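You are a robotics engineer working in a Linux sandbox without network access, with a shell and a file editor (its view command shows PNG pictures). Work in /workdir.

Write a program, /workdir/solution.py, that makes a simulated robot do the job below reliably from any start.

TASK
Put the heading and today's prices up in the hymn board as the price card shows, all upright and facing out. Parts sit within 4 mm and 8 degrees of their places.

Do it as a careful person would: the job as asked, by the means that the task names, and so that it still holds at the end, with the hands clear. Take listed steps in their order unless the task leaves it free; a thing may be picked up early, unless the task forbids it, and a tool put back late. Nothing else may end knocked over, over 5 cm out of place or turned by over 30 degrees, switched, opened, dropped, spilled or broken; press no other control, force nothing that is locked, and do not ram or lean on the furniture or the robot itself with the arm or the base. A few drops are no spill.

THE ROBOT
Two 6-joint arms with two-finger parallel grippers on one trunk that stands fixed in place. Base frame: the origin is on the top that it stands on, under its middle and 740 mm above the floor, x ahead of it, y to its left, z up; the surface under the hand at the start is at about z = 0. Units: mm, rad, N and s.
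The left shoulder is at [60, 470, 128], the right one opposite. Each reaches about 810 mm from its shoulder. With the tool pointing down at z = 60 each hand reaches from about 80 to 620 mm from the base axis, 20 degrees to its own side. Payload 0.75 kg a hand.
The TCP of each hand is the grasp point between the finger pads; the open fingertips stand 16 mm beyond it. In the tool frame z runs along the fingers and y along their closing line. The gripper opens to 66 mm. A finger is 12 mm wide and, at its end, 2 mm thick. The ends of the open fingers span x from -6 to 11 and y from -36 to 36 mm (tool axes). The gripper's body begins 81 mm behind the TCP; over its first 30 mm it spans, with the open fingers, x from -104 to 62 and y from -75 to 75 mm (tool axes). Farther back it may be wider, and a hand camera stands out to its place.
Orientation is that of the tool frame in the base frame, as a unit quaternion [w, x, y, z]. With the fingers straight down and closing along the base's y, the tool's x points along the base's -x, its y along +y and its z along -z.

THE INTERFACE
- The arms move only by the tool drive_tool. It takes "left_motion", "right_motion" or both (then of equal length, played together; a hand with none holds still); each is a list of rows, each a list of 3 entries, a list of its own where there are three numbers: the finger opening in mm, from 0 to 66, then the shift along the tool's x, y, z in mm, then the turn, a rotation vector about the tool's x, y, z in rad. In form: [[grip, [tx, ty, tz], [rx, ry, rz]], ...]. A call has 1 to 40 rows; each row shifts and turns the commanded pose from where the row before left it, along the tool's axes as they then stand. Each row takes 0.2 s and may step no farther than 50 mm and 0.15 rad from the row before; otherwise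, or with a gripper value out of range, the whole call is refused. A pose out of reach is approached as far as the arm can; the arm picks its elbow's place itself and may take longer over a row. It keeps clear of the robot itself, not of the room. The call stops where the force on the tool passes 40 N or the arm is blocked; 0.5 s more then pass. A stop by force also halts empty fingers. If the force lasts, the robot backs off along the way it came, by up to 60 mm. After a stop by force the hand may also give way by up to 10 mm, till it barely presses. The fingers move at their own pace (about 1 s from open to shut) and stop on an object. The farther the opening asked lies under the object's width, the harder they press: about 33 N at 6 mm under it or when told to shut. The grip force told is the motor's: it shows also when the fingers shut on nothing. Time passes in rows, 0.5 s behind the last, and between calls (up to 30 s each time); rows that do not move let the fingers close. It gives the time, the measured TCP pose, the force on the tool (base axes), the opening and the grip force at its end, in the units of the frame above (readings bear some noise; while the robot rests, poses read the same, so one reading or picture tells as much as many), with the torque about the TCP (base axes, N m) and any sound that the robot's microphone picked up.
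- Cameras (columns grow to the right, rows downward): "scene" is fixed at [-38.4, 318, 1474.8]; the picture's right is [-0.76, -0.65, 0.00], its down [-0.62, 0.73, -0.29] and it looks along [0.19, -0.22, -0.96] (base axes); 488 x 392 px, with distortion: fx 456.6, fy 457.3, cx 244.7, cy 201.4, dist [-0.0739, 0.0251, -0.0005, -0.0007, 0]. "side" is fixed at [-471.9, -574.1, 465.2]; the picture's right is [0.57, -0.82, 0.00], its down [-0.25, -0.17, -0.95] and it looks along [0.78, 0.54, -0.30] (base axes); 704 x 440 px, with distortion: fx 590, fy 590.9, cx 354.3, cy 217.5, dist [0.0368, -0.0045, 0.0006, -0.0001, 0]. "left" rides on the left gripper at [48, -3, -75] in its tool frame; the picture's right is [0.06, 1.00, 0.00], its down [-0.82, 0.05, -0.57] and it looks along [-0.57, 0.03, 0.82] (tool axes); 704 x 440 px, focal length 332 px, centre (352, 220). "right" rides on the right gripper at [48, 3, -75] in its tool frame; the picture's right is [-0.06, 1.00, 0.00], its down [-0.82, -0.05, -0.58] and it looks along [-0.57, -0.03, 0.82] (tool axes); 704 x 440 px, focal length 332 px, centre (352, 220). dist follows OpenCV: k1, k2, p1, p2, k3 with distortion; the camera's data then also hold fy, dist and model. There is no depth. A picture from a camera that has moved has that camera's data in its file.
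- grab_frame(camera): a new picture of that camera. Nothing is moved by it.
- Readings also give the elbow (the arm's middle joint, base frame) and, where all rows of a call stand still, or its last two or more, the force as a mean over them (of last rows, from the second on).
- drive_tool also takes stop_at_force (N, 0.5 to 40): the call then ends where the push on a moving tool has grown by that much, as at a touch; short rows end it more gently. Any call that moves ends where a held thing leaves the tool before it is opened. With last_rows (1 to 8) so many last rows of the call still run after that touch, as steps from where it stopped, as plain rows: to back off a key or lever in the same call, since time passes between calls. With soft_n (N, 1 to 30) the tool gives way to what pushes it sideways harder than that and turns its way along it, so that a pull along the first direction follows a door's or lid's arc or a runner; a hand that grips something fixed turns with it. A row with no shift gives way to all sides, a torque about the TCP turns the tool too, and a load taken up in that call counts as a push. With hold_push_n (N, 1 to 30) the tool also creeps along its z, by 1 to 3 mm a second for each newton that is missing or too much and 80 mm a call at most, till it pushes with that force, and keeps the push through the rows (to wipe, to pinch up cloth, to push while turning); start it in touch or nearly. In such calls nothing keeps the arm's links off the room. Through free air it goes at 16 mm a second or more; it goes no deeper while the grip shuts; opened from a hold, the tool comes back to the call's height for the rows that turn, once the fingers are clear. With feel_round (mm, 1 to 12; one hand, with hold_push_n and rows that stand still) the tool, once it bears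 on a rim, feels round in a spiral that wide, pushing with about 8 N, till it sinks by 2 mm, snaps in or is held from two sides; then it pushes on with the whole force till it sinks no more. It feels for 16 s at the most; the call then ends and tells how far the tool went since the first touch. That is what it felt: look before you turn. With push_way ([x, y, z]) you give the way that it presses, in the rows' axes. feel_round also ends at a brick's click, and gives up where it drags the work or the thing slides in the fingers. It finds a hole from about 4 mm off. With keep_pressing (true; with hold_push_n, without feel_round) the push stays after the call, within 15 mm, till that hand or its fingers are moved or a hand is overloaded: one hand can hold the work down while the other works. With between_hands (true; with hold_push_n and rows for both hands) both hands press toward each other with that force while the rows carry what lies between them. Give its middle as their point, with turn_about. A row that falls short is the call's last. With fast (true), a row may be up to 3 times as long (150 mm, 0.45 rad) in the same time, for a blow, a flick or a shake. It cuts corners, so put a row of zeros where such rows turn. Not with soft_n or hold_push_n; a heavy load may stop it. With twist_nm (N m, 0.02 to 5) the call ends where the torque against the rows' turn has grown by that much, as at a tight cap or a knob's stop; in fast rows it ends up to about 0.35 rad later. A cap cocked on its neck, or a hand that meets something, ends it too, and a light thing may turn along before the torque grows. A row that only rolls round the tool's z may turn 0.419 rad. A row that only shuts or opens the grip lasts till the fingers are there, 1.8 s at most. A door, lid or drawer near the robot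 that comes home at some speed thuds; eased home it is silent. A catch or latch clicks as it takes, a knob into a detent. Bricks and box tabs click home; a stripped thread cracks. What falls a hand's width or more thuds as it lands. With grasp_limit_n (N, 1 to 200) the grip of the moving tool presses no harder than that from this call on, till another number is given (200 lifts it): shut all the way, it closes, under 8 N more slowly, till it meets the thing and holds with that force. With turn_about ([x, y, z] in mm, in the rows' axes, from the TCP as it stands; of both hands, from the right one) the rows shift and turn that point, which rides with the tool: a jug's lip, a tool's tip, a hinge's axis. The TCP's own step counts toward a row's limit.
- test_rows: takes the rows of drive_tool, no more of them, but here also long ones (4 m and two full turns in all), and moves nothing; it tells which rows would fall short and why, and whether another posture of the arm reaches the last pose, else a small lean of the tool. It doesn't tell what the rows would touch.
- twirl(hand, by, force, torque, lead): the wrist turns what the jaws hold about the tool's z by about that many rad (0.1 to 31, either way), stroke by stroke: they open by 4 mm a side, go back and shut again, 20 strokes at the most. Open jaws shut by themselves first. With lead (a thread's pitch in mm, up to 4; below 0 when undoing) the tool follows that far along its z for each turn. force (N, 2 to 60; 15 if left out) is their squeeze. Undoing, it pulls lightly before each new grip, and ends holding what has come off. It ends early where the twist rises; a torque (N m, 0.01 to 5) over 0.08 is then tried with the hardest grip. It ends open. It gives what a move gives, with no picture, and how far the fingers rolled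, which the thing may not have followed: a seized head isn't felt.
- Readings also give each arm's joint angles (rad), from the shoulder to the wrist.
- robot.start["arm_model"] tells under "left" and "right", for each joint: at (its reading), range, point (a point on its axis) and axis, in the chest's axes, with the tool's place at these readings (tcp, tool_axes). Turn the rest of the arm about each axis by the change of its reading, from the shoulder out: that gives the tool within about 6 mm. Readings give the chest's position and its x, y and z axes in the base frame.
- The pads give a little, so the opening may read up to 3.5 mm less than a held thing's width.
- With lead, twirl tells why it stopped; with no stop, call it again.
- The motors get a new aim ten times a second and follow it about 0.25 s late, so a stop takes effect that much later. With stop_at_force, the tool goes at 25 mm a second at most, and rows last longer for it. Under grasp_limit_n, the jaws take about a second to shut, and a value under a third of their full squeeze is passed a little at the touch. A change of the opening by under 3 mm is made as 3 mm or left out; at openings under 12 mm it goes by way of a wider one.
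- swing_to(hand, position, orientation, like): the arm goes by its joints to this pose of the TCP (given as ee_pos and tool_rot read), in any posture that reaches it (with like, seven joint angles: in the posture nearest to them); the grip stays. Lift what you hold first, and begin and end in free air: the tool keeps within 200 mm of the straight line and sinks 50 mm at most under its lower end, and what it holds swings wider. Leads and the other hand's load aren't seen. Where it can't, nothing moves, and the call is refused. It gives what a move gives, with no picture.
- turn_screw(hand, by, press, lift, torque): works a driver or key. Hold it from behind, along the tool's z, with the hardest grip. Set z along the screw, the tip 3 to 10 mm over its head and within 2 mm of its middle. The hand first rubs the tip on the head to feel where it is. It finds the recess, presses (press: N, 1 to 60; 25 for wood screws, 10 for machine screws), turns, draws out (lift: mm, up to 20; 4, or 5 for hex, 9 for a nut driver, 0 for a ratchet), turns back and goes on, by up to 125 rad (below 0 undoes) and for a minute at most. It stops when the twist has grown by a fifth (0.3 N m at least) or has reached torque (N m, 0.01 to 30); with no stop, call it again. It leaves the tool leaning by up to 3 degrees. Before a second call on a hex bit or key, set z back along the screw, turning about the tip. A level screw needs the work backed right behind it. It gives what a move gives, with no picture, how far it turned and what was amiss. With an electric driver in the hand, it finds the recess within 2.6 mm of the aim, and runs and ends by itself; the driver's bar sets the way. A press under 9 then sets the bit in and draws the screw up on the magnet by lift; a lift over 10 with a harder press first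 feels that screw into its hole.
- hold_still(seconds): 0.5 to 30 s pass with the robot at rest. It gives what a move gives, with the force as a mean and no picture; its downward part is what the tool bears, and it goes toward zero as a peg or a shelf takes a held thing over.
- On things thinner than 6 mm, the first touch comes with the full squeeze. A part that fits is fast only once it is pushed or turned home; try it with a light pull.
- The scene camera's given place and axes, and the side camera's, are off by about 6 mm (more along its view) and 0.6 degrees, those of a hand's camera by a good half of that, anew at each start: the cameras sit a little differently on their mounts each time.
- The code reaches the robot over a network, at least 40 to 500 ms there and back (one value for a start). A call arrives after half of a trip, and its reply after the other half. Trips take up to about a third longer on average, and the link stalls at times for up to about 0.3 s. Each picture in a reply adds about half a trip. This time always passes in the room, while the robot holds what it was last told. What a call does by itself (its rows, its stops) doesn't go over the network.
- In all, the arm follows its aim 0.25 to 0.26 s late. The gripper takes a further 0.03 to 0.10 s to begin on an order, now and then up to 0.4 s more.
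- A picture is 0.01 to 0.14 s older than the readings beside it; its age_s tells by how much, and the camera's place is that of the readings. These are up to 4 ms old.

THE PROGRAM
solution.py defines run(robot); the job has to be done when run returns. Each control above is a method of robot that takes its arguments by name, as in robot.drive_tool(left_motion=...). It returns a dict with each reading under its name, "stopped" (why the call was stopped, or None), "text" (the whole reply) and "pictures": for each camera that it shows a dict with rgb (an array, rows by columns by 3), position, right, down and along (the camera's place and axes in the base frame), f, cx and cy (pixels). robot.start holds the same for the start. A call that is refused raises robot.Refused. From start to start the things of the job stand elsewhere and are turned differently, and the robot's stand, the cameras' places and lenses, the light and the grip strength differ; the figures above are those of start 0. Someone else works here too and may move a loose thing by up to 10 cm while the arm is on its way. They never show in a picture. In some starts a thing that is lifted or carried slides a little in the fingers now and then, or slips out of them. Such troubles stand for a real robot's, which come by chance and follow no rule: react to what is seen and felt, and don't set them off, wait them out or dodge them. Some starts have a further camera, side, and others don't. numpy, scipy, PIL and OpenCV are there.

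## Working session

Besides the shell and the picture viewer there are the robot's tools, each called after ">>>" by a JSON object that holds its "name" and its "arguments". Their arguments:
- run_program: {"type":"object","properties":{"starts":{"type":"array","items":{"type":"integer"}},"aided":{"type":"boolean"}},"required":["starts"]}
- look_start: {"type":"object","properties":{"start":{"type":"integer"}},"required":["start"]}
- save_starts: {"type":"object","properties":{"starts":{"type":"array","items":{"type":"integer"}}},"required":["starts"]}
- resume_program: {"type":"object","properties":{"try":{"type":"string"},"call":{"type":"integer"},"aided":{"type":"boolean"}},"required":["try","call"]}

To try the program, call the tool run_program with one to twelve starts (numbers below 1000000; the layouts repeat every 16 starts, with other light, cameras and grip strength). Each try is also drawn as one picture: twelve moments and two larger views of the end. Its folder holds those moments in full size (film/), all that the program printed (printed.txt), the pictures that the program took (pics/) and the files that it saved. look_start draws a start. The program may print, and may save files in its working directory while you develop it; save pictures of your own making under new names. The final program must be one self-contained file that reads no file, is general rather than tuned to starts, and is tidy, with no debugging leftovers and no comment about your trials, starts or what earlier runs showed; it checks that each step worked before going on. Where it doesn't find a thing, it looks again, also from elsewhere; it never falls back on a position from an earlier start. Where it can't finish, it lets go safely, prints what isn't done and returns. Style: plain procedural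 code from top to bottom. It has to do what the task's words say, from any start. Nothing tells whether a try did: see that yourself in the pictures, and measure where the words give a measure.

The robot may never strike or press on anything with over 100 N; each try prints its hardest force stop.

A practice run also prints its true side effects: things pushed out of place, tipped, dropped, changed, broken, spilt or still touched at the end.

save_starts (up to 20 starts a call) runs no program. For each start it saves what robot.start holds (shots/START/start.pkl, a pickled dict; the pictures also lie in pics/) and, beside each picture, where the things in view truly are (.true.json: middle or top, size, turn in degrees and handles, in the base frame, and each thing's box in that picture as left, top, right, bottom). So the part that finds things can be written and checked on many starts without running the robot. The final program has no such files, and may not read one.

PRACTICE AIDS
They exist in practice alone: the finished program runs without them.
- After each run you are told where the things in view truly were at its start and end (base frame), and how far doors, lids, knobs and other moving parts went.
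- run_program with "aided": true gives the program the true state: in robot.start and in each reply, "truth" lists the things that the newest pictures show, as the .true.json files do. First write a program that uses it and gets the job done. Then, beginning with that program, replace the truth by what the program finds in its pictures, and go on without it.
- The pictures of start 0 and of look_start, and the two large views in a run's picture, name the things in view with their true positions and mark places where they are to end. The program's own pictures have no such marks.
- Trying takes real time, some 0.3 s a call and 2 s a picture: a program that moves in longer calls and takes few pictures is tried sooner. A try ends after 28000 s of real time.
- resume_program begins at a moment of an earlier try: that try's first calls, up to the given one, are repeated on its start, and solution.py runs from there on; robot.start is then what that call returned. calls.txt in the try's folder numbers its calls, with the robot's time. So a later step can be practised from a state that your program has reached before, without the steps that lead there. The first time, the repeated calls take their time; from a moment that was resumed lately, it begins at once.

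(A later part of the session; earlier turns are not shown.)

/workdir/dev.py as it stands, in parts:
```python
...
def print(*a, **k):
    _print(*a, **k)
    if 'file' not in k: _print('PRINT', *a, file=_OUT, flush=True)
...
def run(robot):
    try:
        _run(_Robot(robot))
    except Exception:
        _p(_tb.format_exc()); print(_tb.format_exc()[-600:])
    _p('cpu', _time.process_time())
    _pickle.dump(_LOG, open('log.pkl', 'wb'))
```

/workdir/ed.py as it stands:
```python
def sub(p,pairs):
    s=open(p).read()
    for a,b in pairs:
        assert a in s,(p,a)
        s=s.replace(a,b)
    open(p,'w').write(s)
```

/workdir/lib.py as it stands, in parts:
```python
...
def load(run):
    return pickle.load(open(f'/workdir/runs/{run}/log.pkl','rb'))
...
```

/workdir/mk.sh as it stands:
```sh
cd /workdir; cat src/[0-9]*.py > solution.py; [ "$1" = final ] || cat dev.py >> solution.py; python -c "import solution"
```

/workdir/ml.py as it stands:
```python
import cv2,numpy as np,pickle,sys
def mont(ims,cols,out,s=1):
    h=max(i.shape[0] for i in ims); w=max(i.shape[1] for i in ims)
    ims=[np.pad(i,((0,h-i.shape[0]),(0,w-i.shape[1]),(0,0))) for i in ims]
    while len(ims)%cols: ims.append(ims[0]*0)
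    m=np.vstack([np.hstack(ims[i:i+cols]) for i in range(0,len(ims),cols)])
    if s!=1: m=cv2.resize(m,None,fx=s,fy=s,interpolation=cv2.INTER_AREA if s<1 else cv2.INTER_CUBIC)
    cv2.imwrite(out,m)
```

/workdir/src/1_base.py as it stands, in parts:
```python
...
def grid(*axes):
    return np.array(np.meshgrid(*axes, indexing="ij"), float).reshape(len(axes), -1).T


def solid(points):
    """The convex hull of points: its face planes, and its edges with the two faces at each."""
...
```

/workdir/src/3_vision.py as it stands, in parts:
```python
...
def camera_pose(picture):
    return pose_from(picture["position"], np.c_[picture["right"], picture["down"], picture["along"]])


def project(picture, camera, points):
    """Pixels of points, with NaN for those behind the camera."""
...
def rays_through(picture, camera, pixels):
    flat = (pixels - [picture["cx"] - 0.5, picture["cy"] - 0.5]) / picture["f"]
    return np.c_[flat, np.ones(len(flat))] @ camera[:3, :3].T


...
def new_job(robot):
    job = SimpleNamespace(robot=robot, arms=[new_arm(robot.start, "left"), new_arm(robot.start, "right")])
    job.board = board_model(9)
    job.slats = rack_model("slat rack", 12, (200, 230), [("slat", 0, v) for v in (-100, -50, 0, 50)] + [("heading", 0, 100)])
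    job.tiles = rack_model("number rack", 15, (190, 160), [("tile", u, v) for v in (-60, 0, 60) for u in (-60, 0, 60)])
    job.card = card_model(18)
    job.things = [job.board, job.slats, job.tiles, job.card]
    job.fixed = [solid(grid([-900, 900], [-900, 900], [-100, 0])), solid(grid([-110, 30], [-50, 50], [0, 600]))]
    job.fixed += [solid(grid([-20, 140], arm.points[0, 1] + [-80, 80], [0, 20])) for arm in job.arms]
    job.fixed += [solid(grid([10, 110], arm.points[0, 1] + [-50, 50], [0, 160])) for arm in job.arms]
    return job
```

>>> {"name": "run_program", "arguments": {"starts": [0,3,4,5,6,7,8,9], "aided": true}}

```text
start 0: the program ran to its end; ended at 88 s after 45 calls; force stops 0; side effects: number tile is still touched; picture: runs/010_start0/film.png
truly, at the start (base frame, mm): hymn board middle [247.0, 48.0, 111.0], turned -90.0 degrees; heading board middle [422.0, 335.0, 50.0], turned -116.0 degrees; tea slat middle [377.0, 358.0, 38.0], turned -116.0 degrees; number eight tile middle [297.0, -199.0, 38.0], turned -75.0 degrees; number zero tile middle [254.0, -272.0, 38.0], turned -75.0 degrees; coffee slat middle [243.0, 424.0, 38.0], turned -116.0 degrees; number nine tile middle [211.0, -345.0, 38.0], turned -75.0 degrees; number five tile middle [312.0, -257.0, 38.0], turned -75.0 degrees; doughnut slat middle [332.0, 380.0, 38.0], turned -116.0 degrees; number six tile middle [239.0, -214.0, 38.0], turned -75.0 degrees; number five tile middle [181.0, -229.0, 38.0], turned -75.0 degrees; number two tile middle [327.0, -315.0, 38.0], turned -75.0 degrees; number seven tile middle [269.0, -330.0, 38.0], turned -75.0 degrees; number three tile middle [196.0, -287.0, 38.0], turned -75.0 degrees; number rack middle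 [254.0, -272.0, 9.0], turned -75.0 degrees; price card middle [546.0, -310.0, 133.0], turned -108.0 degrees
truly, at the end (base frame, mm): hymn board middle [247.0, 48.0, 111.0], turned -90.0 degrees; heading board middle [422.0, 335.0, 50.0], turned -116.0 degrees; tea slat middle [377.0, 358.0, 38.0], turned -116.0 degrees; number eight tile middle [297.0, -199.0, 38.0], turned -75.0 degrees; number zero tile middle [254.0, -272.0, 38.0], turned -75.0 degrees; coffee slat middle [243.0, 424.0, 38.0], turned -116.0 degrees; number nine tile middle [211.0, -345.0, 38.0], turned -75.0 degrees; number five tile middle [312.0, -257.0, 38.0], turned -75.0 degrees; doughnut slat middle [332.0, 380.0, 38.0], turned -116.0 degrees; number six tile middle [171.0, 22.0, 55.0], turned -90.0 degrees; number five tile middle [181.0, -229.0, 38.0], turned -75.0 degrees; number three tile middle [196.0, -287.0, 38.0], turned -75.0 degrees; number rack middle [254.0, -272.0, 9.0], turned -75.0 degrees; number seven tile middle [269.0, -330.0, 38.0], turned -75.0 degrees; number two tile middle [327.0, -315.0, 38.0], turned -75.0 degrees; slat rack middle [332.0, 380.0, 9.0], turned -116.0 degrees
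 not any(insert(job, arm, thing, slot, back) for back in (0, 0, 1.2, -1.2)):
               ~~~~~~^^^^^^^^^^^^^^^^^^^^^^^^^^^^^
  File "solution.py", line 1178, in insert
    note('corner', job, arm, slot)
    ~~~~^^^^^^^^^^^^^^^^^^^^^^^^^^
  File "solution.py", line 1322, in note
    c = apply(inv(slot_pose(arm, job.board, slot)) @ tool_pose(arm), held_corners(arm)) - [[-arm.side * PLATE_SIZE[arm.held][0] / 2, 0, 12], [arm.side * PLATE_SIZE[arm.held][0] / 2, 0, 12]]
                                                                     ^^^^^^^^^^^^
NameError: name 'held_corners' is not defined

start 3: the program ran to its end; ended at 105 s after 56 calls; force stops 0; side effects: number tile is still touched; picture: runs/010_start3/film.png
truly, at the start (base frame, mm): hymn board middle [338.0, 60.0, 111.0], turned -88.0 degrees; heading board middle [403.0, 341.0, 50.0], turned -107.0 degrees; tea slat middle [355.0, 355.0, 38.0], turned -107.0 degrees; number eight tile middle [329.0, -175.0, 38.0], turned -68.0 degrees; number zero tile middle [295.0, -252.0, 38.0], turned -68.0 degrees; coffee slat middle [212.0, 399.0, 38.0], turned -107.0 degrees; number nine tile middle [261.0, -330.0, 38.0], turned -68.0 degrees; number five tile middle [351.0, -230.0, 38.0], turned -68.0 degrees; doughnut slat middle [307.0, 370.0, 38.0], turned -107.0 degrees; number six tile middle [273.0, -197.0, 38.0], turned -68.0 degrees; number five tile middle [217.0, -219.0, 38.0], turned -68.0 degrees; number three tile middle [239.0, -274.0, 38.0], turned -68.0 degrees; number rack middle [295.0, -252.0, 9.0], turned -68.0 degrees; number two tile middle [373.0, -286.0, 38.0], turned -68.0 degrees; number seven tile middle [317.0, -308.0, 38.0], turned -68.0 degrees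; cocoa slat middle [259.0, 385.0, 38.0], turned -107.0 degrees
truly, at the end (base frame, mm): hymn board middle [266.0, 31.0, 111.0], turned -88.0 degrees; heading board middle [403.0, 341.0, 50.0], turned -107.0 degrees; tea slat middle [355.0, 355.0, 38.0], turned -107.0 degrees; number eight tile middle [328.0, -175.0, 38.0], turned -68.0 degrees; number zero tile middle [294.0, -253.0, 38.0], turned -68.0 degrees; coffee slat middle [212.0, 399.0, 38.0], turned -107.0 degrees; number nine tile middle [261.0, -331.0, 38.0], turned -68.0 degrees; number five tile middle [350.0, -231.0, 38.0], turned -68.0 degrees; doughnut slat middle [307.0, 370.0, 38.0], turned -107.0 degrees; number six tile middle [191.0, 3.0, 55.0], turned -88.0 degrees; number five tile middle [216.0, -219.0, 38.0], turned -68.0 degrees; number rack middle [294.0, -253.0, 9.0], turned -68.0 degrees; number three tile middle [238.0, -275.0, 38.0], turned -68.0 degrees; number seven tile middle [316.0, -309.0, 38.0], turned -68.0 degrees; number two tile middle [372.0, -286.0, 38.0], turned -68.0 degrees; cocoa slat middle [259.0, 385.0, 38.0], turned -107.0 degrees
learn_arm: the board has been moved; looking again
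 not any(insert(job, arm, thing, slot, back) for back in (0, 0, 1.2, -1.2)):
               ~~~~~~^^^^^^^^^^^^^^^^^^^^^^^^^^^^^
  File "solution.py", line 1178, in insert
    note('corner', job, arm, slot)
    ~~~~^^^^^^^^^^^^^^^^^^^^^^^^^^
  File "solution.py", line 1322, in note
    c = apply(inv(slot_pose(arm, job.board, slot)) @ tool_pose(arm), held_corners(arm)) - [[-arm.side * PLATE_SIZE[arm.held][0] / 2, 0, 12], [arm.side * PLATE_SIZE[arm.held][0] / 2, 0, 12]]
                                                                     ^^^^^^^^^^^^
NameError: name 'held_corners' is not defined

start 4: the program ran to its end; ended at 92 s after 47 calls; force stops 0; side effects: number tile is still touched; picture: runs/010_start4/film.png
truly, at the start (base frame, mm): hymn board middle [325.0, 55.0, 111.0], turned -86.0 degrees; heading board middle [381.0, 348.0, 50.0], turned -92.0 degrees; tea slat middle [332.0, 350.0, 38.0], turned -92.0 degrees; number eight tile middle [314.0, -237.0, 38.0], turned -115.0 degrees; number zero tile middle [234.0, -265.0, 38.0], turned -115.0 degrees; coffee slat middle [182.0, 355.0, 38.0], turned -92.0 degrees; number nine tile middle [154.0, -294.0, 38.0], turned -115.0 degrees; number five tile middle [288.0, -291.0, 38.0], turned -115.0 degrees; doughnut slat middle [282.0, 351.0, 38.0], turned -92.0 degrees; number six tile middle [260.0, -211.0, 38.0], turned -115.0 degrees; number five tile middle [206.0, -185.0, 38.0], turned -115.0 degrees; number three tile middle [180.0, -240.0, 38.0], turned -115.0 degrees; number rack middle [234.0, -265.0, 9.0], turned -115.0 degrees; number seven tile middle [208.0, -319.0, 38.0], turned -115.0 degrees; number two tile middle [263.0, -345.0, 38.0], turned -115.0 degrees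; price card middle [577.0, -282.0, 133.0], turned -87.0 degrees
truly, at the end (base frame, mm): hymn board middle [325.0, 55.0, 111.0], turned -86.0 degrees; heading board middle [381.0, 348.0, 50.0], turned -92.0 degrees; tea slat middle [332.0, 350.0, 38.0], turned -92.0 degrees; number eight tile middle [314.0, -238.0, 38.0], turned -116.0 degrees; number zero tile middle [234.0, -266.0, 38.0], turned -116.0 degrees; coffee slat middle [182.0, 355.0, 38.0], turned -92.0 degrees; number nine tile middle [154.0, -294.0, 38.0], turned -116.0 degrees; number five tile middle [288.0, -292.0, 38.0], turned -116.0 degrees; doughnut slat middle [282.0, 351.0, 38.0], turned -92.0 degrees; number six tile middle [252.0, 23.0, 55.0], turned -86.0 degrees; number five tile middle [206.0, -186.0, 38.0], turned -116.0 degrees; number three tile middle [180.0, -240.0, 38.0], turned -116.0 degrees; number rack middle [234.0, -266.0, 9.0], turned -116.0 degrees; cocoa slat middle [232.0, 353.0, 38.0], turned -92.0 degrees; slat rack middle [282.0, 351.0, 9.0], turned -92.0 degrees; number seven tile middle [208.0, -320.0, 38.0], turned -116.0 degrees
 not any(insert(job, arm, thing, slot, back) for back in (0, 0, 1.2, -1.2)):
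               ~~~~~~^^^^^^^^^^^^^^^^^^^^^^^^^^^^^
  File "solution.py", line 1178, in insert
    note('corner', job, arm, slot)
    ~~~~^^^^^^^^^^^^^^^^^^^^^^^^^^
  File "solution.py", line 1322, in note
    c = apply(inv(slot_pose(arm, job.board, slot)) @ tool_pose(arm), held_corners(arm)) - [[-arm.side * PLATE_SIZE[arm.held][0] / 2, 0, 12], [arm.side * PLATE_SIZE[arm.held][0] / 2, 0, 12]]
                                                                     ^^^^^^^^^^^^
NameError: name 'held_corners' is not defined

start 5: the program ran to its end; ended at 93 s after 47 calls; force stops 0; side effects: number tile is still touched; picture: runs/010_start5/film.png
truly, at the start (base frame, mm): hymn board middle [243.0, 95.0, 111.0], turned -99.0 degrees; heading board middle [407.0, 433.0, 50.0], turned -83.0 degrees; tea slat middle [357.0, 427.0, 38.0], turned -83.0 degrees; number eight tile middle [318.0, -141.0, 38.0], turned -64.0 degrees; number zero tile middle [291.0, -222.0, 38.0], turned -64.0 degrees; coffee slat middle [208.0, 407.0, 38.0], turned -83.0 degrees; number nine tile middle [264.0, -302.0, 38.0], turned -64.0 degrees; number five tile middle [345.0, -195.0, 38.0], turned -64.0 degrees; doughnut slat middle [308.0, 420.0, 38.0], turned -83.0 degrees; number six tile middle [265.0, -168.0, 38.0], turned -64.0 degrees; number five tile middle [211.0, -194.0, 38.0], turned -64.0 degrees; number three tile middle [237.0, -248.0, 38.0], turned -64.0 degrees; number rack middle [291.0, -222.0, 9.0], turned -64.0 degrees; number two tile middle [371.0, -249.0, 38.0], turned -64.0 degrees; number seven tile middle [318.0, -276.0, 38.0], turned -64.0 degrees; cocoa slat middle [258.0, 414.0, 38.0], turned -83.0 degrees
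truly, at the end (base frame, mm): hymn board middle [243.0, 95.0, 111.0], turned -99.0 degrees; heading board middle [407.0, 433.0, 50.0], turned -83.0 degrees; tea slat middle [357.0, 427.0, 38.0], turned -83.0 degrees; number eight tile middle [318.0, -141.0, 38.0], turned -64.0 degrees; number zero tile middle [291.0, -222.0, 38.0], turned -64.0 degrees; coffee slat middle [208.0, 407.0, 38.0], turned -83.0 degrees; number nine tile middle [264.0, -302.0, 38.0], turned -64.0 degrees; number five tile middle [345.0, -195.0, 38.0], turned -64.0 degrees; doughnut slat middle [308.0, 420.0, 38.0], turned -83.0 degrees; number six tile middle [165.0, 81.0, 54.0], turned -99.0 degrees; number five tile middle [211.0, -194.0, 38.0], turned -64.0 degrees; number rack middle [291.0, -222.0, 9.0], turned -64.0 degrees; number three tile middle [237.0, -248.0, 38.0], turned -64.0 degrees; cocoa slat middle [258.0, 414.0, 38.0], turned -83.0 degrees; slat rack middle [308.0, 420.0, 9.0], turned -83.0 degrees; number seven tile middle [318.0, -276.0, 38.0], turned -64.0 degrees
 not any(insert(job, arm, thing, slot, back) for back in (0, 0, 1.2, -1.2)):
               ~~~~~~^^^^^^^^^^^^^^^^^^^^^^^^^^^^^
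  File "solution.py", line 1178, in insert
    note('corner', job, arm, slot)
    ~~~~^^^^^^^^^^^^^^^^^^^^^^^^^^
  File "solution.py", line 1322, in note
    c = apply(inv(slot_pose(arm, job.board, slot)) @ tool_pose(arm), held_corners(arm)) - [[-arm.side * PLATE_SIZE[arm.held][0] / 2, 0, 12], [arm.side * PLATE_SIZE[arm.held][0] / 2, 0, 12]]
                                                                     ^^^^^^^^^^^^
NameError: name 'held_corners' is not defined

start 6: the program ran to its end; ended at 95 s after 47 calls; force stops 0; side effects: number tile is still touched; picture: runs/010_start6/film.png
truly, at the start (base frame, mm): hymn board middle [286.0, 38.0, 111.0], turned -87.0 degrees; heading board middle [528.0, 356.0, 50.0], turned -81.0 degrees; tea slat middle [478.0, 348.0, 38.0], turned -81.0 degrees; number eight tile middle [252.0, -182.0, 38.0], turned -74.0 degrees; number zero tile middle [210.0, -256.0, 38.0], turned -74.0 degrees; coffee slat middle [330.0, 324.0, 38.0], turned -81.0 degrees; number nine tile middle [169.0, -330.0, 38.0], turned -74.0 degrees; number five tile middle [268.0, -240.0, 38.0], turned -74.0 degrees; doughnut slat middle [429.0, 340.0, 38.0], turned -81.0 degrees; number six tile middle [194.0, -199.0, 38.0], turned -74.0 degrees; number five tile middle [137.0, -215.0, 38.0], turned -74.0 degrees; price card middle [527.0, -228.0, 133.0], turned -97.0 degrees; cocoa slat middle [380.0, 332.0, 38.0], turned -81.0 degrees; number two tile middle [284.0, -298.0, 38.0], turned -74.0 degrees; number rack middle [210.0, -256.0, 9.0], turned -74.0 degrees; number seven tile middle [227.0, -314.0, 38.0], turned -74.0 degrees
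truly, at the end (base frame, mm): hymn board middle [286.0, 38.0, 111.0], turned -87.0 degrees; heading board middle [528.0, 356.0, 50.0], turned -81.0 degrees; tea slat middle [478.0, 348.0, 38.0], turned -81.0 degrees; number eight tile middle [252.0, -183.0, 38.0], turned -74.0 degrees; number zero tile middle [210.0, -256.0, 38.0], turned -74.0 degrees; coffee slat middle [330.0, 324.0, 38.0], turned -81.0 degrees; number nine tile middle [169.0, -330.0, 38.0], turned -74.0 degrees; number five tile middle [268.0, -240.0, 38.0], turned -74.0 degrees; doughnut slat middle [429.0, 340.0, 38.0], turned -81.0 degrees; number six tile middle [213.0, 9.0, 54.0], turned -87.0 degrees; number five tile middle [137.0, -215.0, 38.0], turned -74.0 degrees; number rack middle [210.0, -256.0, 9.0], turned -74.0 degrees; number three tile middle [153.0, -273.0, 38.0], turned -74.0 degrees; number two tile middle [284.0, -298.0, 38.0], turned -74.0 degrees; number seven tile middle [227.0, -314.0, 38.0], turned -74.0 degrees; cocoa slat middle [380.0, 332.0, 38.0], turned -81.0 degrees
 not any(insert(job, arm, thing, slot, back) for back in (0, 0, 1.2, -1.2)):
               ~~~~~~^^^^^^^^^^^^^^^^^^^^^^^^^^^^^
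  File "solution.py", line 1178, in insert
    note('corner', job, arm, slot)
    ~~~~^^^^^^^^^^^^^^^^^^^^^^^^^^
  File "solution.py", line 1322, in note
    c = apply(inv(slot_pose(arm, job.board, slot)) @ tool_pose(arm), held_corners(arm)) - [[-arm.side * PLATE_SIZE[arm.held][0] / 2, 0, 12], [arm.side * PLATE_SIZE[arm.held][0] / 2, 0, 12]]
                                                                     ^^^^^^^^^^^^
NameError: name 'held_corners' is not defined

start 7: the program ran to its end; ended at 120 s after 59 calls; force stops 0; side effects: number tile is still touched; picture: runs/010_start7/film.png
truly, at the start (base frame, mm): hymn board middle [188.0, 108.0, 111.0], turned -83.0 degrees; heading board middle [407.0, 448.0, 50.0], turned -77.0 degrees; tea slat middle [358.0, 437.0, 38.0], turned -77.0 degrees; number eight tile middle [285.0, -169.0, 38.0], turned -113.0 degrees; number zero tile middle [206.0, -201.0, 38.0], turned -113.0 degrees; coffee slat middle [212.0, 404.0, 38.0], turned -77.0 degrees; number nine tile middle [127.0, -233.0, 38.0], turned -113.0 degrees; number five tile middle [261.0, -225.0, 38.0], turned -113.0 degrees; doughnut slat middle [309.0, 426.0, 38.0], turned -77.0 degrees; number six tile middle [229.0, -146.0, 38.0], turned -113.0 degrees; number five tile middle [174.0, -122.0, 38.0], turned -113.0 degrees; cocoa slat middle [261.0, 415.0, 38.0], turned -77.0 degrees; slat rack middle [309.0, 426.0, 9.0], turned -77.0 degrees; number two tile middle [238.0, -280.0, 38.0], turned -113.0 degrees; price card middle [523.0, -288.0, 133.0], turned -77.0 degrees; number seven tile middle [183.0, -256.0, 38.0], turned -113.0 degrees
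truly, at the end (base frame, mm): hymn board middle [188.0, 108.0, 111.0], turned -83.0 degrees; heading board middle [407.0, 448.0, 50.0], turned -77.0 degrees; tea slat middle [358.0, 437.0, 38.0], turned -77.0 degrees; number eight tile middle [285.0, -169.0, 38.0], turned -113.0 degrees; number zero tile middle [206.0, -201.0, 38.0], turned -113.0 degrees; coffee slat middle [212.0, 404.0, 38.0], turned -77.0 degrees; number nine tile middle [127.0, -233.0, 38.0], turned -113.0 degrees; number five tile middle [261.0, -225.0, 38.0], turned -113.0 degrees; doughnut slat middle [309.0, 426.0, 38.0], turned -77.0 degrees; number six tile middle [165.0, 40.0, 222.0], turned -113.0 degrees; number five tile middle [174.0, -123.0, 38.0], turned -113.0 degrees; number three tile middle [151.0, -178.0, 38.0], turned -113.0 degrees; number rack middle [206.0, -201.0, 9.0], turned -113.0 degrees; number seven tile middle [183.0, -256.0, 38.0], turned -113.0 degrees; number two tile middle [238.0, -280.0, 38.0], turned -113.0 degrees; cocoa slat middle [261.0, 415.0, 38.0], turned -77.0 degrees
place: there is no way to its slot; looking again
place: there is no way to its slot; looking again
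place: there is no way to its slot; looking again
olution.py", line 1227, in persist
    return step(job, arm, *arguments)
  File "solution.py", line 1205, in place
    if not any(insert(job, arm, thing, slot, back) for back in (0, 0, 1.2, -1.2)):
           ~~~^^^^^^^^^^^^^^^^^^^^^^^^^^^^^^^^^^^^^^^^^^^^^^^^^^^^^^^^^^^^^^^^^^^
  File "solution.py", line 1205, in <genexpr>
    if not any(insert(job, arm, thing, slot, back) for back in (0, 0, 1.2, -1.2)):
               ~~~~~~^^^^^^^^^^^^^^^^^^^^^^^^^^^^^
  File "solution.py", line 1168, in insert
    raise Trouble("there is no way to its slot")
<run_path>.Trouble: there is no way to its slot

start 8: the program ran to its end; ended at 90 s after 45 calls; force stops 0; side effects: number tile is still touched; picture: runs/010_start8/film.png
truly, at the start (base frame, mm): hymn board middle [309.0, -59.0, 111.0], turned -94.0 degrees; heading board middle [383.0, 269.0, 50.0], turned -89.0 degrees; tea slat middle [333.0, 269.0, 38.0], turned -89.0 degrees; number eight tile middle [333.0, -294.0, 38.0], turned -83.0 degrees; number zero tile middle [281.0, -361.0, 38.0], turned -83.0 degrees; coffee slat middle [183.0, 267.0, 38.0], turned -89.0 degrees; number nine tile middle [229.0, -428.0, 38.0], turned -83.0 degrees; number five tile middle [341.0, -353.0, 38.0], turned -83.0 degrees; doughnut slat middle [283.0, 268.0, 38.0], turned -89.0 degrees; number six tile middle [274.0, -301.0, 38.0], turned -83.0 degrees; number five tile middle [214.0, -308.0, 38.0], turned -83.0 degrees; number two tile middle [348.0, -413.0, 38.0], turned -83.0 degrees; number seven tile middle [288.0, -420.0, 38.0], turned -83.0 degrees; number three tile middle [221.0, -368.0, 38.0], turned -83.0 degrees; number rack middle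 [281.0, -361.0, 9.0], turned -83.0 degrees; price card middle [597.0, -448.0, 133.0], turned -87.0 degrees
truly, at the end (base frame, mm): hymn board middle [309.0, -59.0, 111.0], turned -94.0 degrees; heading board middle [383.0, 269.0, 50.0], turned -89.0 degrees; tea slat middle [333.0, 269.0, 38.0], turned -89.0 degrees; number eight tile middle [333.0, -294.0, 38.0], turned -83.0 degrees; number zero tile middle [281.0, -361.0, 38.0], turned -83.0 degrees; coffee slat middle [183.0, 267.0, 38.0], turned -89.0 degrees; number nine tile middle [228.0, -428.0, 38.0], turned -83.0 degrees; number five tile middle [340.0, -353.0, 38.0], turned -83.0 degrees; doughnut slat middle [283.0, 268.0, 38.0], turned -89.0 degrees; number six tile middle [233.0, -81.0, 54.0], turned -93.0 degrees; number five tile middle [214.0, -309.0, 38.0], turned -83.0 degrees; number three tile middle [221.0, -368.0, 38.0], turned -83.0 degrees; number rack middle [281.0, -361.0, 9.0], turned -83.0 degrees; cocoa slat middle [233.0, 267.0, 38.0], turned -89.0 degrees; number seven tile middle [288.0, -420.0, 38.0], turned -83.0 degrees; number two tile middle [348.0, -413.0, 38.0], turned -83.0 degrees
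 not any(insert(job, arm, thing, slot, back) for back in (0, 0, 1.2, -1.2)):
               ~~~~~~^^^^^^^^^^^^^^^^^^^^^^^^^^^^^
  File "solution.py", line 1178, in insert
    note('corner', job, arm, slot)
    ~~~~^^^^^^^^^^^^^^^^^^^^^^^^^^
  File "solution.py", line 1322, in note
    c = apply(inv(slot_pose(arm, job.board, slot)) @ tool_pose(arm), held_corners(arm)) - [[-arm.side * PLATE_SIZE[arm.held][0] / 2, 0, 12], [arm.side * PLATE_SIZE[arm.held][0] / 2, 0, 12]]
                                                                     ^^^^^^^^^^^^
NameError: name 'held_corners' is not defined

start 9: the program ran to its end; ended at 86 s after 45 calls; force stops 0; side effects: number tile is still touched; picture: runs/010_start9/film.png
truly, at the start (base frame, mm): hymn board middle [258.0, 55.0, 111.0], turned -94.0 degrees; heading board middle [402.0, 350.0, 50.0], turned -104.0 degrees; tea slat middle [354.0, 362.0, 38.0], turned -104.0 degrees; number eight tile middle [274.0, -203.0, 38.0], turned -102.0 degrees; number zero tile middle [203.0, -250.0, 38.0], turned -102.0 degrees; coffee slat middle [208.0, 400.0, 38.0], turned -104.0 degrees; number nine tile middle [132.0, -296.0, 38.0], turned -102.0 degrees; number five tile middle [262.0, -262.0, 38.0], turned -102.0 degrees; doughnut slat middle [305.0, 375.0, 38.0], turned -104.0 degrees; number six tile middle [216.0, -191.0, 38.0], turned -102.0 degrees; number five tile middle [157.0, -178.0, 38.0], turned -102.0 degrees; number two tile middle [249.0, -321.0, 38.0], turned -102.0 degrees; number rack middle [203.0, -250.0, 9.0], turned -102.0 degrees; number three tile middle [144.0, -237.0, 38.0], turned -102.0 degrees; number seven tile middle [191.0, -308.0, 38.0], turned -102.0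 degrees; price card middle [546.0, -310.0, 133.0], turned -95.0 degrees
truly, at the end (base frame, mm): hymn board middle [258.0, 55.0, 111.0], turned -94.0 degrees; heading board middle [402.0, 350.0, 50.0], turned -104.0 degrees; tea slat middle [354.0, 362.0, 38.0], turned -104.0 degrees; number eight tile middle [274.0, -204.0, 38.0], turned -102.0 degrees; number zero tile middle [203.0, -250.0, 38.0], turned -102.0 degrees; coffee slat middle [208.0, 400.0, 38.0], turned -104.0 degrees; number nine tile middle [132.0, -296.0, 38.0], turned -102.0 degrees; number five tile middle [262.0, -262.0, 38.0], turned -102.0 degrees; doughnut slat middle [305.0, 375.0, 38.0], turned -104.0 degrees; number six tile middle [181.0, 33.0, 54.0], turned -93.0 degrees; number five tile middle [157.0, -178.0, 38.0], turned -102.0 degrees; number three tile middle [144.0, -237.0, 38.0], turned -102.0 degrees; number rack middle [203.0, -250.0, 9.0], turned -102.0 degrees; number seven tile middle [191.0, -308.0, 38.0], turned -102.0 degrees; number two tile middle [249.0, -321.0, 38.0], turned -102.0 degrees; cocoa slat middle [257.0, 387.0, 38.0], turned -104.0 degrees
 not any(insert(job, arm, thing, slot, back) for back in (0, 0, 1.2, -1.2)):
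               ~~~~~~^^^^^^^^^^^^^^^^^^^^^^^^^^^^^
  File "solution.py", line 1178, in insert
    note('corner', job, arm, slot)
    ~~~~^^^^^^^^^^^^^^^^^^^^^^^^^^
  File "solution.py", line 1322, in note
    c = apply(inv(slot_pose(arm, job.board, slot)) @ tool_pose(arm), held_corners(arm)) - [[-arm.side * PLATE_SIZE[arm.held][0] / 2, 0, 12], [arm.side * PLATE_SIZE[arm.held][0] / 2, 0, 12]]
                                                                     ^^^^^^^^^^^^
NameError: name 'held_corners' is not defined
```

```bash
cd /workdir && sed -i 's/held_corners/lower_corners/' dev.py && cat > t_x.py <<'EOF'
from lib import *
S=pickle.load(open('shots/0/start.pkl','rb')); p=S['pictures']['side']; cam=camera_pose(p)
def hit(px,axis,val):
    r=rays_through(p,cam,np.array([px],float))[0]; o=cam[:3,3]; return o+r*(val-o[axis])/r[axis]
for px in [(205,385),(203,355),(200,320),(160,230),(110,115),(58,0),(171,375),(240,375),(140,230),(178,230),(35,0),(82,0)]: print(px,hit(px,1,0))
ims=[]
for i in (0,7):
  S=pickle.load(open(f'shots/{i}/start.pkl','rb'))
  for n in ('side','scene'):
    if n in S['pictures']:
        p=S['pictures'][n]; im=cv2.resize(p['rgb'][:,:,::-1],None,fx=2,fy=2,interpolation=cv2.INTER_CUBIC)
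        for z in range(0,700,50):
            for x in (-100,-50,0,50):
                q=project(p,camera_pose(p),[[x,0,z]])[0]; cv2.circle(im,tuple(np.int32(q*2+.5)),2,(0,255,0) if x else (0,0,255),-1)
        ims.append(im[:880,:704] if n=='side' else cv2.copyMakeBorder(im[:,:704],0,880-im.shape[0],0,0,0))
mont(ims[:2],2,'v/m.png',1)
EOF
python t_x.py
```

```text
(205, 385) [-6.02  0.   -3.87]
(203, 355) [-4.95  0.   42.75]
(200, 320) [-4.86  0.   95.73]
(160, 230) [-52.71   0.   236.3 ]
(110, 115) [-100.07    0.    379.09]
(58, 0) [-139.82    0.    492.81]
(171, 375) [-59.03   0.    39.84]
(240, 375) [ 59.83   0.   -22.51]
(140, 230) [-79.91   0.   243.92]
(178, 230) [-26.59   0.   228.98]
(35, 0) [-162.08    0.    491.96]
(82, 0) [-115.04    0.    493.74]
```

View /workdir/v/m.png

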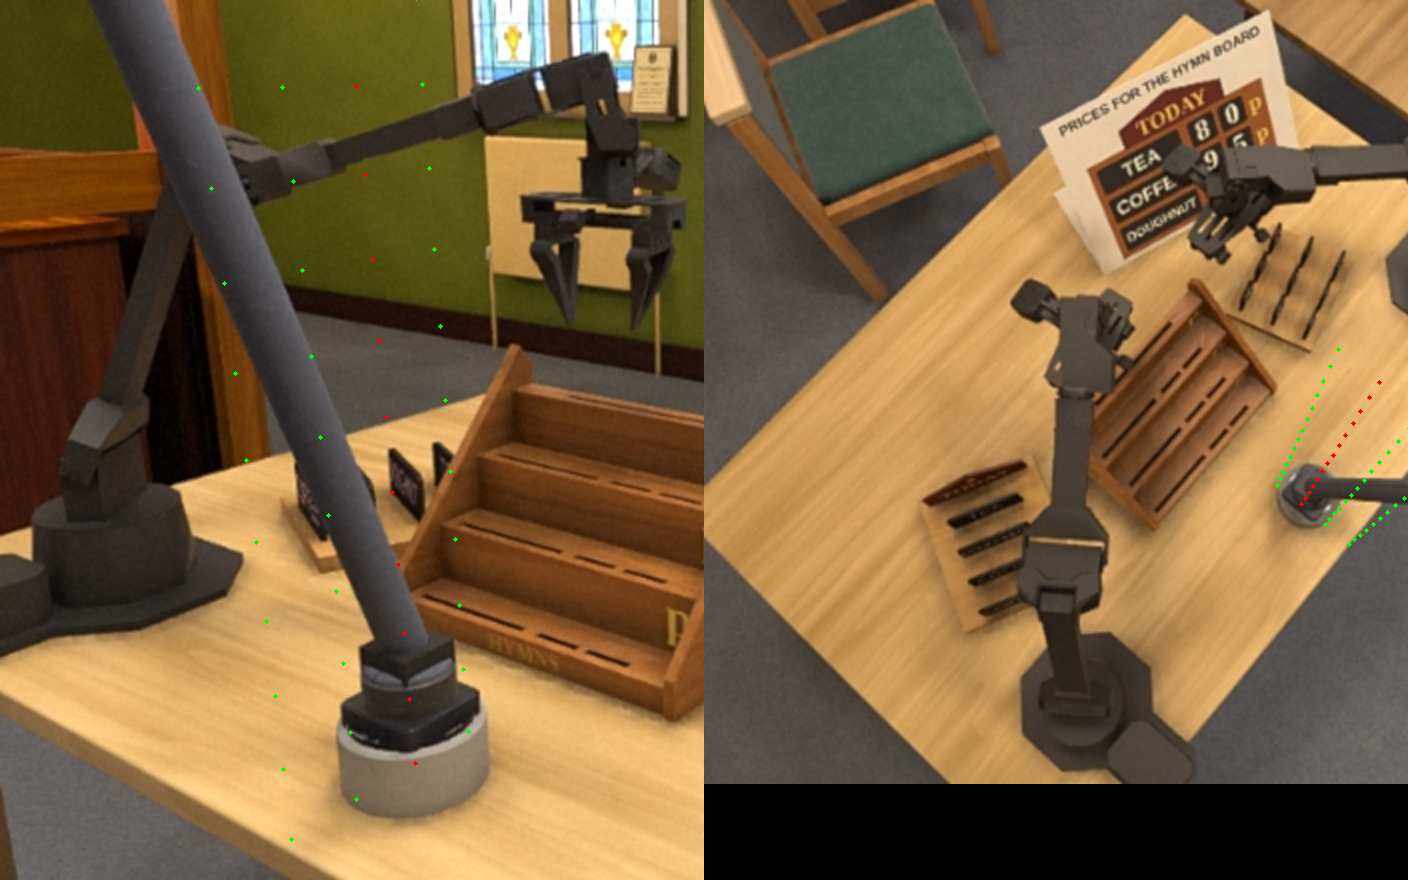

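```bash
cd /workdir && python - <<'EOF'
from ed import sub
sub('src/3_vision.py',[("solid(grid([-110, 30], [-50, 50], [0, 600]))]","solid(grid([-52, 52], [-52, 52], [0, 65])),\n                 solid(np.r_[grid([-40, 40], [-36, 36], [65, 100]), grid([-240, -175], [-30, 30], [700])])]")])
sub('dev.py',[("print(_tb.format_exc()[-600:])","print(_tb.format_exc()[-200:])")])
EOF
sh mk.sh
```

```text
(no output)
```

>>> {"name": "run_program", "arguments": {"starts": [3,4,5,6,7,8], "aided": true}}

```text
start 3: the program ran to its end; ended at 645 s after 370 calls; force stops 0; side effects: none; picture: runs/011_start3/film.png
truly, at the start (base frame, mm): hymn board middle [338.0, 60.0, 111.0], turned -88.0 degrees; heading board middle [403.0, 341.0, 50.0], turned -107.0 degrees; tea slat middle [355.0, 355.0, 38.0], turned -107.0 degrees; number eight tile middle [329.0, -175.0, 38.0], turned -68.0 degrees; number zero tile middle [295.0, -252.0, 38.0], turned -68.0 degrees; coffee slat middle [212.0, 399.0, 38.0], turned -107.0 degrees; number nine tile middle [261.0, -330.0, 38.0], turned -68.0 degrees; number five tile middle [351.0, -230.0, 38.0], turned -68.0 degrees; doughnut slat middle [307.0, 370.0, 38.0], turned -107.0 degrees; number six tile middle [273.0, -197.0, 38.0], turned -68.0 degrees; number five tile middle [217.0, -219.0, 38.0], turned -68.0 degrees; number three tile middle [239.0, -274.0, 38.0], turned -68.0 degrees; number rack middle [295.0, -252.0, 9.0], turned -68.0 degrees; number two tile middle [373.0, -286.0, 38.0], turned -68.0 degrees; number seven tile middle [317.0, -308.0, 38.0], turned -68.0 degrees; cocoa slat middle [259.0, 385.0, 38.0], turned -107.0 degrees
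truly, at the end (base frame, mm): hymn board middle [338.0, 60.0, 111.0], turned -88.0 degrees; heading board middle [399.0, 342.0, 50.0], turned -107.0 degrees; tea slat middle [360.0, 133.0, 148.0], turned -88.0 degrees; number eight tile middle [364.0, 36.0, 148.0], turned -88.0 degrees; number zero tile middle [366.0, -16.0, 148.0], turned -88.0 degrees; coffee slat middle [310.0, 130.0, 96.0], turned -88.0 degrees; number nine tile middle [314.0, 34.0, 96.0], turned -88.0 degrees; number five tile middle [315.0, -19.0, 96.0], turned -88.0 degrees; doughnut slat middle [260.0, 129.0, 44.0], turned -88.0 degrees; number six tile middle [264.0, 32.0, 44.0], turned -88.0 degrees; number five tile middle [266.0, -20.0, 44.0], turned -88.0 degrees; slat rack middle [303.0, 371.0, 9.0], turned -107.0 degrees; cocoa slat middle [255.0, 386.0, 38.0], turned -107.0 degrees; number three tile middle [238.0, -275.0, 38.0], turned -69.0 degrees; number rack middle [293.0, -253.0, 9.0], turned -69.0 degrees; number seven tile middle [315.0, -309.0, 38.0], turned -68.0 degrees
pick: the slat rack isn't where it was; looking again
pick: the slat rack isn't where it was; looking again
pick: the slat rack isn't where it was; looking again
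pick: the slat rack isn't where it was; looking again
  ~~~~~~^^^^^^^^^^^^^^^^^^^^^^^^^^^^^^^^^^^^^
  File "solution.py", line 1034, in locate
    raise Trouble(f"the {thing.name} isn't where it was")
<run_path>.Trouble: the slat rack isn't where it was

start 4: the program ran to its end; ended at 706 s after 380 calls; force stops 0; side effects: none; picture: runs/011_start4/film.png
truly, at the start (base frame, mm): hymn board middle [325.0, 55.0, 111.0], turned -86.0 degrees; heading board middle [381.0, 348.0, 50.0], turned -92.0 degrees; tea slat middle [332.0, 350.0, 38.0], turned -92.0 degrees; number eight tile middle [314.0, -237.0, 38.0], turned -115.0 degrees; number zero tile middle [234.0, -265.0, 38.0], turned -115.0 degrees; coffee slat middle [182.0, 355.0, 38.0], turned -92.0 degrees; number nine tile middle [154.0, -294.0, 38.0], turned -115.0 degrees; number five tile middle [288.0, -291.0, 38.0], turned -115.0 degrees; doughnut slat middle [282.0, 351.0, 38.0], turned -92.0 degrees; number six tile middle [260.0, -211.0, 38.0], turned -115.0 degrees; number five tile middle [206.0, -185.0, 38.0], turned -115.0 degrees; number three tile middle [180.0, -240.0, 38.0], turned -115.0 degrees; number rack middle [234.0, -265.0, 9.0], turned -115.0 degrees; number seven tile middle [208.0, -319.0, 38.0], turned -115.0 degrees; number two tile middle [263.0, -345.0, 38.0], turned -115.0 degrees; price card middle [577.0, -282.0, 133.0], turned -87.0 degrees
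truly, at the end (base frame, mm): hymn board middle [325.0, 55.0, 111.0], turned -86.0 degrees; heading board middle [382.0, 348.0, 50.0], turned -92.0 degrees; tea slat middle [344.0, 128.0, 148.0], turned -86.0 degrees; number eight tile middle [352.0, 31.0, 148.0], turned -86.0 degrees; number zero tile middle [355.0, -21.0, 148.0], turned -86.0 degrees; coffee slat middle [295.0, 124.0, 96.0], turned -86.0 degrees; number nine tile middle [302.0, 28.0, 96.0], turned -85.0 degrees; number five tile middle [256.0, -27.0, 44.0], turned -86.0 degrees; doughnut slat middle [245.0, 121.0, 44.0], turned -86.0 degrees; number six tile middle [252.0, 24.0, 44.0], turned -86.0 degrees; number five tile middle [306.0, -23.0, 96.0], turned -86.0 degrees; slat rack middle [282.0, 351.0, 9.0], turned -92.0 degrees; cocoa slat middle [232.0, 353.0, 38.0], turned -92.0 degrees; number three tile middle [182.0, -240.0, 38.0], turned -116.0 degrees; number seven tile middle [210.0, -320.0, 38.0], turned -116.0 degrees; number rack middle [236.0, -266.0, 9.0], turned -116.0 degrees
pick: the slat rack isn't where it was; looking again
pick: the slat rack isn't where it was; looking again
pick: the slat rack isn't where it was; looking again
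  ~~~~~~^^^^^^^^^^^^^^^^^^^^^^^^^^^^^^^^^^^^^
  File "solution.py", line 1034, in locate
    raise Trouble(f"the {thing.name} isn't where it was")
<run_path>.Trouble: the slat rack isn't where it was

start 5: the program ran to its end; ended at 1036 s after 565 calls; force stops 0; side effects: price heading is still touched; picture: runs/011_start5/film.png
truly, at the start (base frame, mm): hymn board middle [243.0, 95.0, 111.0], turned -99.0 degrees; heading board middle [407.0, 433.0, 50.0], turned -83.0 degrees; tea slat middle [357.0, 427.0, 38.0], turned -83.0 degrees; number eight tile middle [318.0, -141.0, 38.0], turned -64.0 degrees; number zero tile middle [291.0, -222.0, 38.0], turned -64.0 degrees; coffee slat middle [208.0, 407.0, 38.0], turned -83.0 degrees; number nine tile middle [264.0, -302.0, 38.0], turned -64.0 degrees; number five tile middle [345.0, -195.0, 38.0], turned -64.0 degrees; doughnut slat middle [308.0, 420.0, 38.0], turned -83.0 degrees; number six tile middle [265.0, -168.0, 38.0], turned -64.0 degrees; number five tile middle [211.0, -194.0, 38.0], turned -64.0 degrees; number three tile middle [237.0, -248.0, 38.0], turned -64.0 degrees; number rack middle [291.0, -222.0, 9.0], turned -64.0 degrees; number two tile middle [371.0, -249.0, 38.0], turned -64.0 degrees; number seven tile middle [318.0, -276.0, 38.0], turned -64.0 degrees; cocoa slat middle [258.0, 414.0, 38.0], turned -83.0 degrees
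truly, at the end (base frame, mm): hymn board middle [336.0, 67.0, 111.0], turned -100.0 degrees; heading board middle [407.0, 55.0, 230.0], turned -100.0 degrees; tea slat middle [374.0, 133.0, 148.0], turned -100.0 degrees; number eight tile middle [357.0, 38.0, 148.0], turned -100.0 degrees; number zero tile middle [347.0, -14.0, 148.0], turned -100.0 degrees; coffee slat middle [325.0, 142.0, 96.0], turned -100.0 degrees; number nine tile middle [307.0, 46.0, 96.0], turned -100.0 degrees; number five tile middle [249.0, 5.0, 44.0], turned -100.0 degrees; doughnut slat middle [275.0, 151.0, 44.0], turned -100.0 degrees; number six tile middle [258.0, 56.0, 44.0], turned -100.0 degrees; number five tile middle [298.0, -5.0, 96.0], turned -100.0 degrees; number three tile middle [242.0, -245.0, 38.0], turned -64.0 degrees; number two tile middle [376.0, -247.0, 38.0], turned -64.0 degrees; number rack middle [296.0, -219.0, 9.0], turned -64.0 degrees; number seven tile middle [322.0, -273.0, 38.0], turned -64.0 degrees; price card middle [574.0, -296.0, 133.0], turned -75.0 degrees
place: it doesn't go into its slot; looking again
place: it doesn't go into its slot; looking again
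place: it doesn't go into its slot; looking again
 line 1228, in persist
    return step(job, arm, *arguments)
  File "solution.py", line 1207, in place
    raise Trouble("it doesn't go into its slot")
<run_path>.Trouble: it doesn't go into its slot

start 6: the program ran to its end; ended at 649 s after 350 calls; force stops 0; side effects: none; picture: runs/011_start6/film.png
truly, at the start (base frame, mm): hymn board middle [286.0, 38.0, 111.0], turned -87.0 degrees; heading board middle [528.0, 356.0, 50.0], turned -81.0 degrees; tea slat middle [478.0, 348.0, 38.0], turned -81.0 degrees; number eight tile middle [252.0, -182.0, 38.0], turned -74.0 degrees; number zero tile middle [210.0, -256.0, 38.0], turned -74.0 degrees; coffee slat middle [330.0, 324.0, 38.0], turned -81.0 degrees; number nine tile middle [169.0, -330.0, 38.0], turned -74.0 degrees; number five tile middle [268.0, -240.0, 38.0], turned -74.0 degrees; doughnut slat middle [429.0, 340.0, 38.0], turned -81.0 degrees; number six tile middle [194.0, -199.0, 38.0], turned -74.0 degrees; number five tile middle [137.0, -215.0, 38.0], turned -74.0 degrees; price card middle [527.0, -228.0, 133.0], turned -97.0 degrees; cocoa slat middle [380.0, 332.0, 38.0], turned -81.0 degrees; number two tile middle [284.0, -298.0, 38.0], turned -74.0 degrees; number rack middle [210.0, -256.0, 9.0], turned -74.0 degrees; number seven tile middle [227.0, -314.0, 38.0], turned -74.0 degrees
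truly, at the end (base frame, mm): hymn board middle [286.0, 38.0, 111.0], turned -87.0 degrees; heading board middle [361.0, 43.0, 212.0], turned -87.0 degrees; tea slat middle [308.0, 112.0, 148.0], turned -87.0 degrees; number eight tile middle [313.0, 15.0, 148.0], turned -87.0 degrees; number zero tile middle [316.0, -37.0, 148.0], turned -87.0 degrees; coffee slat middle [258.0, 109.0, 96.0], turned -87.0 degrees; number nine tile middle [263.0, 12.0, 96.0], turned -87.0 degrees; number five tile middle [266.0, -41.0, 96.0], turned -87.0 degrees; doughnut slat middle [208.0, 107.0, 44.0], turned -87.0 degrees; number six tile middle [213.0, 9.0, 44.0], turned -87.0 degrees; number five tile middle [216.0, -43.0, 44.0], turned -87.0 degrees; number three tile middle [155.0, -271.0, 38.0], turned -75.0 degrees; number seven tile middle [228.0, -314.0, 38.0], turned -75.0 degrees; number rack middle [213.0, -256.0, 9.0], turned -75.0 degrees; number two tile middle [286.0, -299.0, 38.0], turned -75.0 degrees
pick: the hymn board isn't where it was; looking again

start 7: the program ran to its end; ended at 718 s after 437 calls; force stops 0; side effects: none; picture: runs/011_start7/film.png
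truly, at the start (base frame, mm): hymn board middle [188.0, 108.0, 111.0], turned -83.0 degrees; heading board middle [407.0, 448.0, 50.0], turned -77.0 degrees; tea slat middle [358.0, 437.0, 38.0], turned -77.0 degrees; number eight tile middle [285.0, -169.0, 38.0], turned -113.0 degrees; number zero tile middle [206.0, -201.0, 38.0], turned -113.0 degrees; coffee slat middle [212.0, 404.0, 38.0], turned -77.0 degrees; number nine tile middle [127.0, -233.0, 38.0], turned -113.0 degrees; number five tile middle [261.0, -225.0, 38.0], turned -113.0 degrees; doughnut slat middle [309.0, 426.0, 38.0], turned -77.0 degrees; number six tile middle [229.0, -146.0, 38.0], turned -113.0 degrees; number five tile middle [174.0, -122.0, 38.0], turned -113.0 degrees; cocoa slat middle [261.0, 415.0, 38.0], turned -77.0 degrees; slat rack middle [309.0, 426.0, 9.0], turned -77.0 degrees; number two tile middle [238.0, -280.0, 38.0], turned -113.0 degrees; price card middle [523.0, -288.0, 133.0], turned -77.0 degrees; number seven tile middle [183.0, -256.0, 38.0], turned -113.0 degrees
truly, at the end (base frame, mm): hymn board middle [188.0, 108.0, 111.0], turned -83.0 degrees; heading board middle [263.0, 116.0, 212.0], turned -83.0 degrees; tea slat middle [205.0, 182.0, 148.0], turned -83.0 degrees; number eight tile middle [216.0, 85.0, 148.0], turned -83.0 degrees; number zero tile middle [222.0, 35.0, 148.0], turned -83.0 degrees; coffee slat middle [156.0, 176.0, 96.0], turned -83.0 degrees; number nine tile middle [166.0, 80.0, 96.0], turned -84.0 degrees; number five tile middle [173.0, 28.0, 96.0], turned -83.0 degrees; doughnut slat middle [106.0, 170.0, 44.0], turned -83.0 degrees; number six tile middle [117.0, 74.0, 44.0], turned -83.0 degrees; number five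 tile middle [123.0, 22.0, 44.0], turned -83.0 degrees; number three tile middle [152.0, -179.0, 38.0], turned -113.0 degrees; number seven tile middle [184.0, -257.0, 38.0], turned -113.0 degrees; number two tile middle [239.0, -280.0, 38.0], turned -113.0 degrees; number rack middle [207.0, -202.0, 9.0], turned -113.0 degrees; cocoa slat middle [260.0, 415.0, 38.0], turned -77.0 degrees

start 8: the program ran to its end; ended at 621 s after 349 calls; force stops 0; side effects: none; picture: runs/011_start8/film.png
truly, at the start (base frame, mm): hymn board middle [309.0, -59.0, 111.0], turned -94.0 degrees; heading board middle [383.0, 269.0, 50.0], turned -89.0 degrees; tea slat middle [333.0, 269.0, 38.0], turned -89.0 degrees; number eight tile middle [333.0, -294.0, 38.0], turned -83.0 degrees; number zero tile middle [281.0, -361.0, 38.0], turned -83.0 degrees; coffee slat middle [183.0, 267.0, 38.0], turned -89.0 degrees; number nine tile middle [229.0, -428.0, 38.0], turned -83.0 degrees; number five tile middle [341.0, -353.0, 38.0], turned -83.0 degrees; doughnut slat middle [283.0, 268.0, 38.0], turned -89.0 degrees; number six tile middle [274.0, -301.0, 38.0], turned -83.0 degrees; number five tile middle [214.0, -308.0, 38.0], turned -83.0 degrees; number two tile middle [348.0, -413.0, 38.0], turned -83.0 degrees; number seven tile middle [288.0, -420.0, 38.0], turned -83.0 degrees; number three tile middle [221.0, -368.0, 38.0], turned -83.0 degrees; number rack middle [281.0, -361.0, 9.0], turned -83.0 degrees; price card middle [597.0, -448.0, 133.0], turned -87.0 degrees
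truly, at the end (base frame, mm): hymn board middle [309.0, -59.0, 111.0], turned -94.0 degrees; heading board middle [385.0, -63.0, 212.0], turned -94.0 degrees; tea slat middle [339.0, 11.0, 148.0], turned -94.0 degrees; number eight tile middle [333.0, -85.0, 148.0], turned -94.0 degrees; number zero tile middle [329.0, -138.0, 148.0], turned -94.0 degrees; coffee slat middle [289.0, 14.0, 96.0], turned -94.0 degrees; number nine tile middle [283.0, -82.0, 96.0], turned -94.0 degrees; number five tile middle [279.0, -134.0, 96.0], turned -94.0 degrees; doughnut slat middle [239.0, 17.0, 44.0], turned -94.0 degrees; number six tile middle [233.0, -80.0, 44.0], turned -94.0 degrees; number five tile middle [230.0, -130.0, 44.0], turned -94.0 degrees; cocoa slat middle [234.0, 268.0, 38.0], turned -89.0 degrees; number three tile middle [221.0, -368.0, 38.0], turned -83.0 degrees; slat rack middle [284.0, 268.0, 9.0], turned -89.0 degrees; number rack middle [280.0, -361.0, 9.0], turned -83.0 degrees; number seven tile middle [288.0, -420.0, 38.0], turned -83.0 degrees
```

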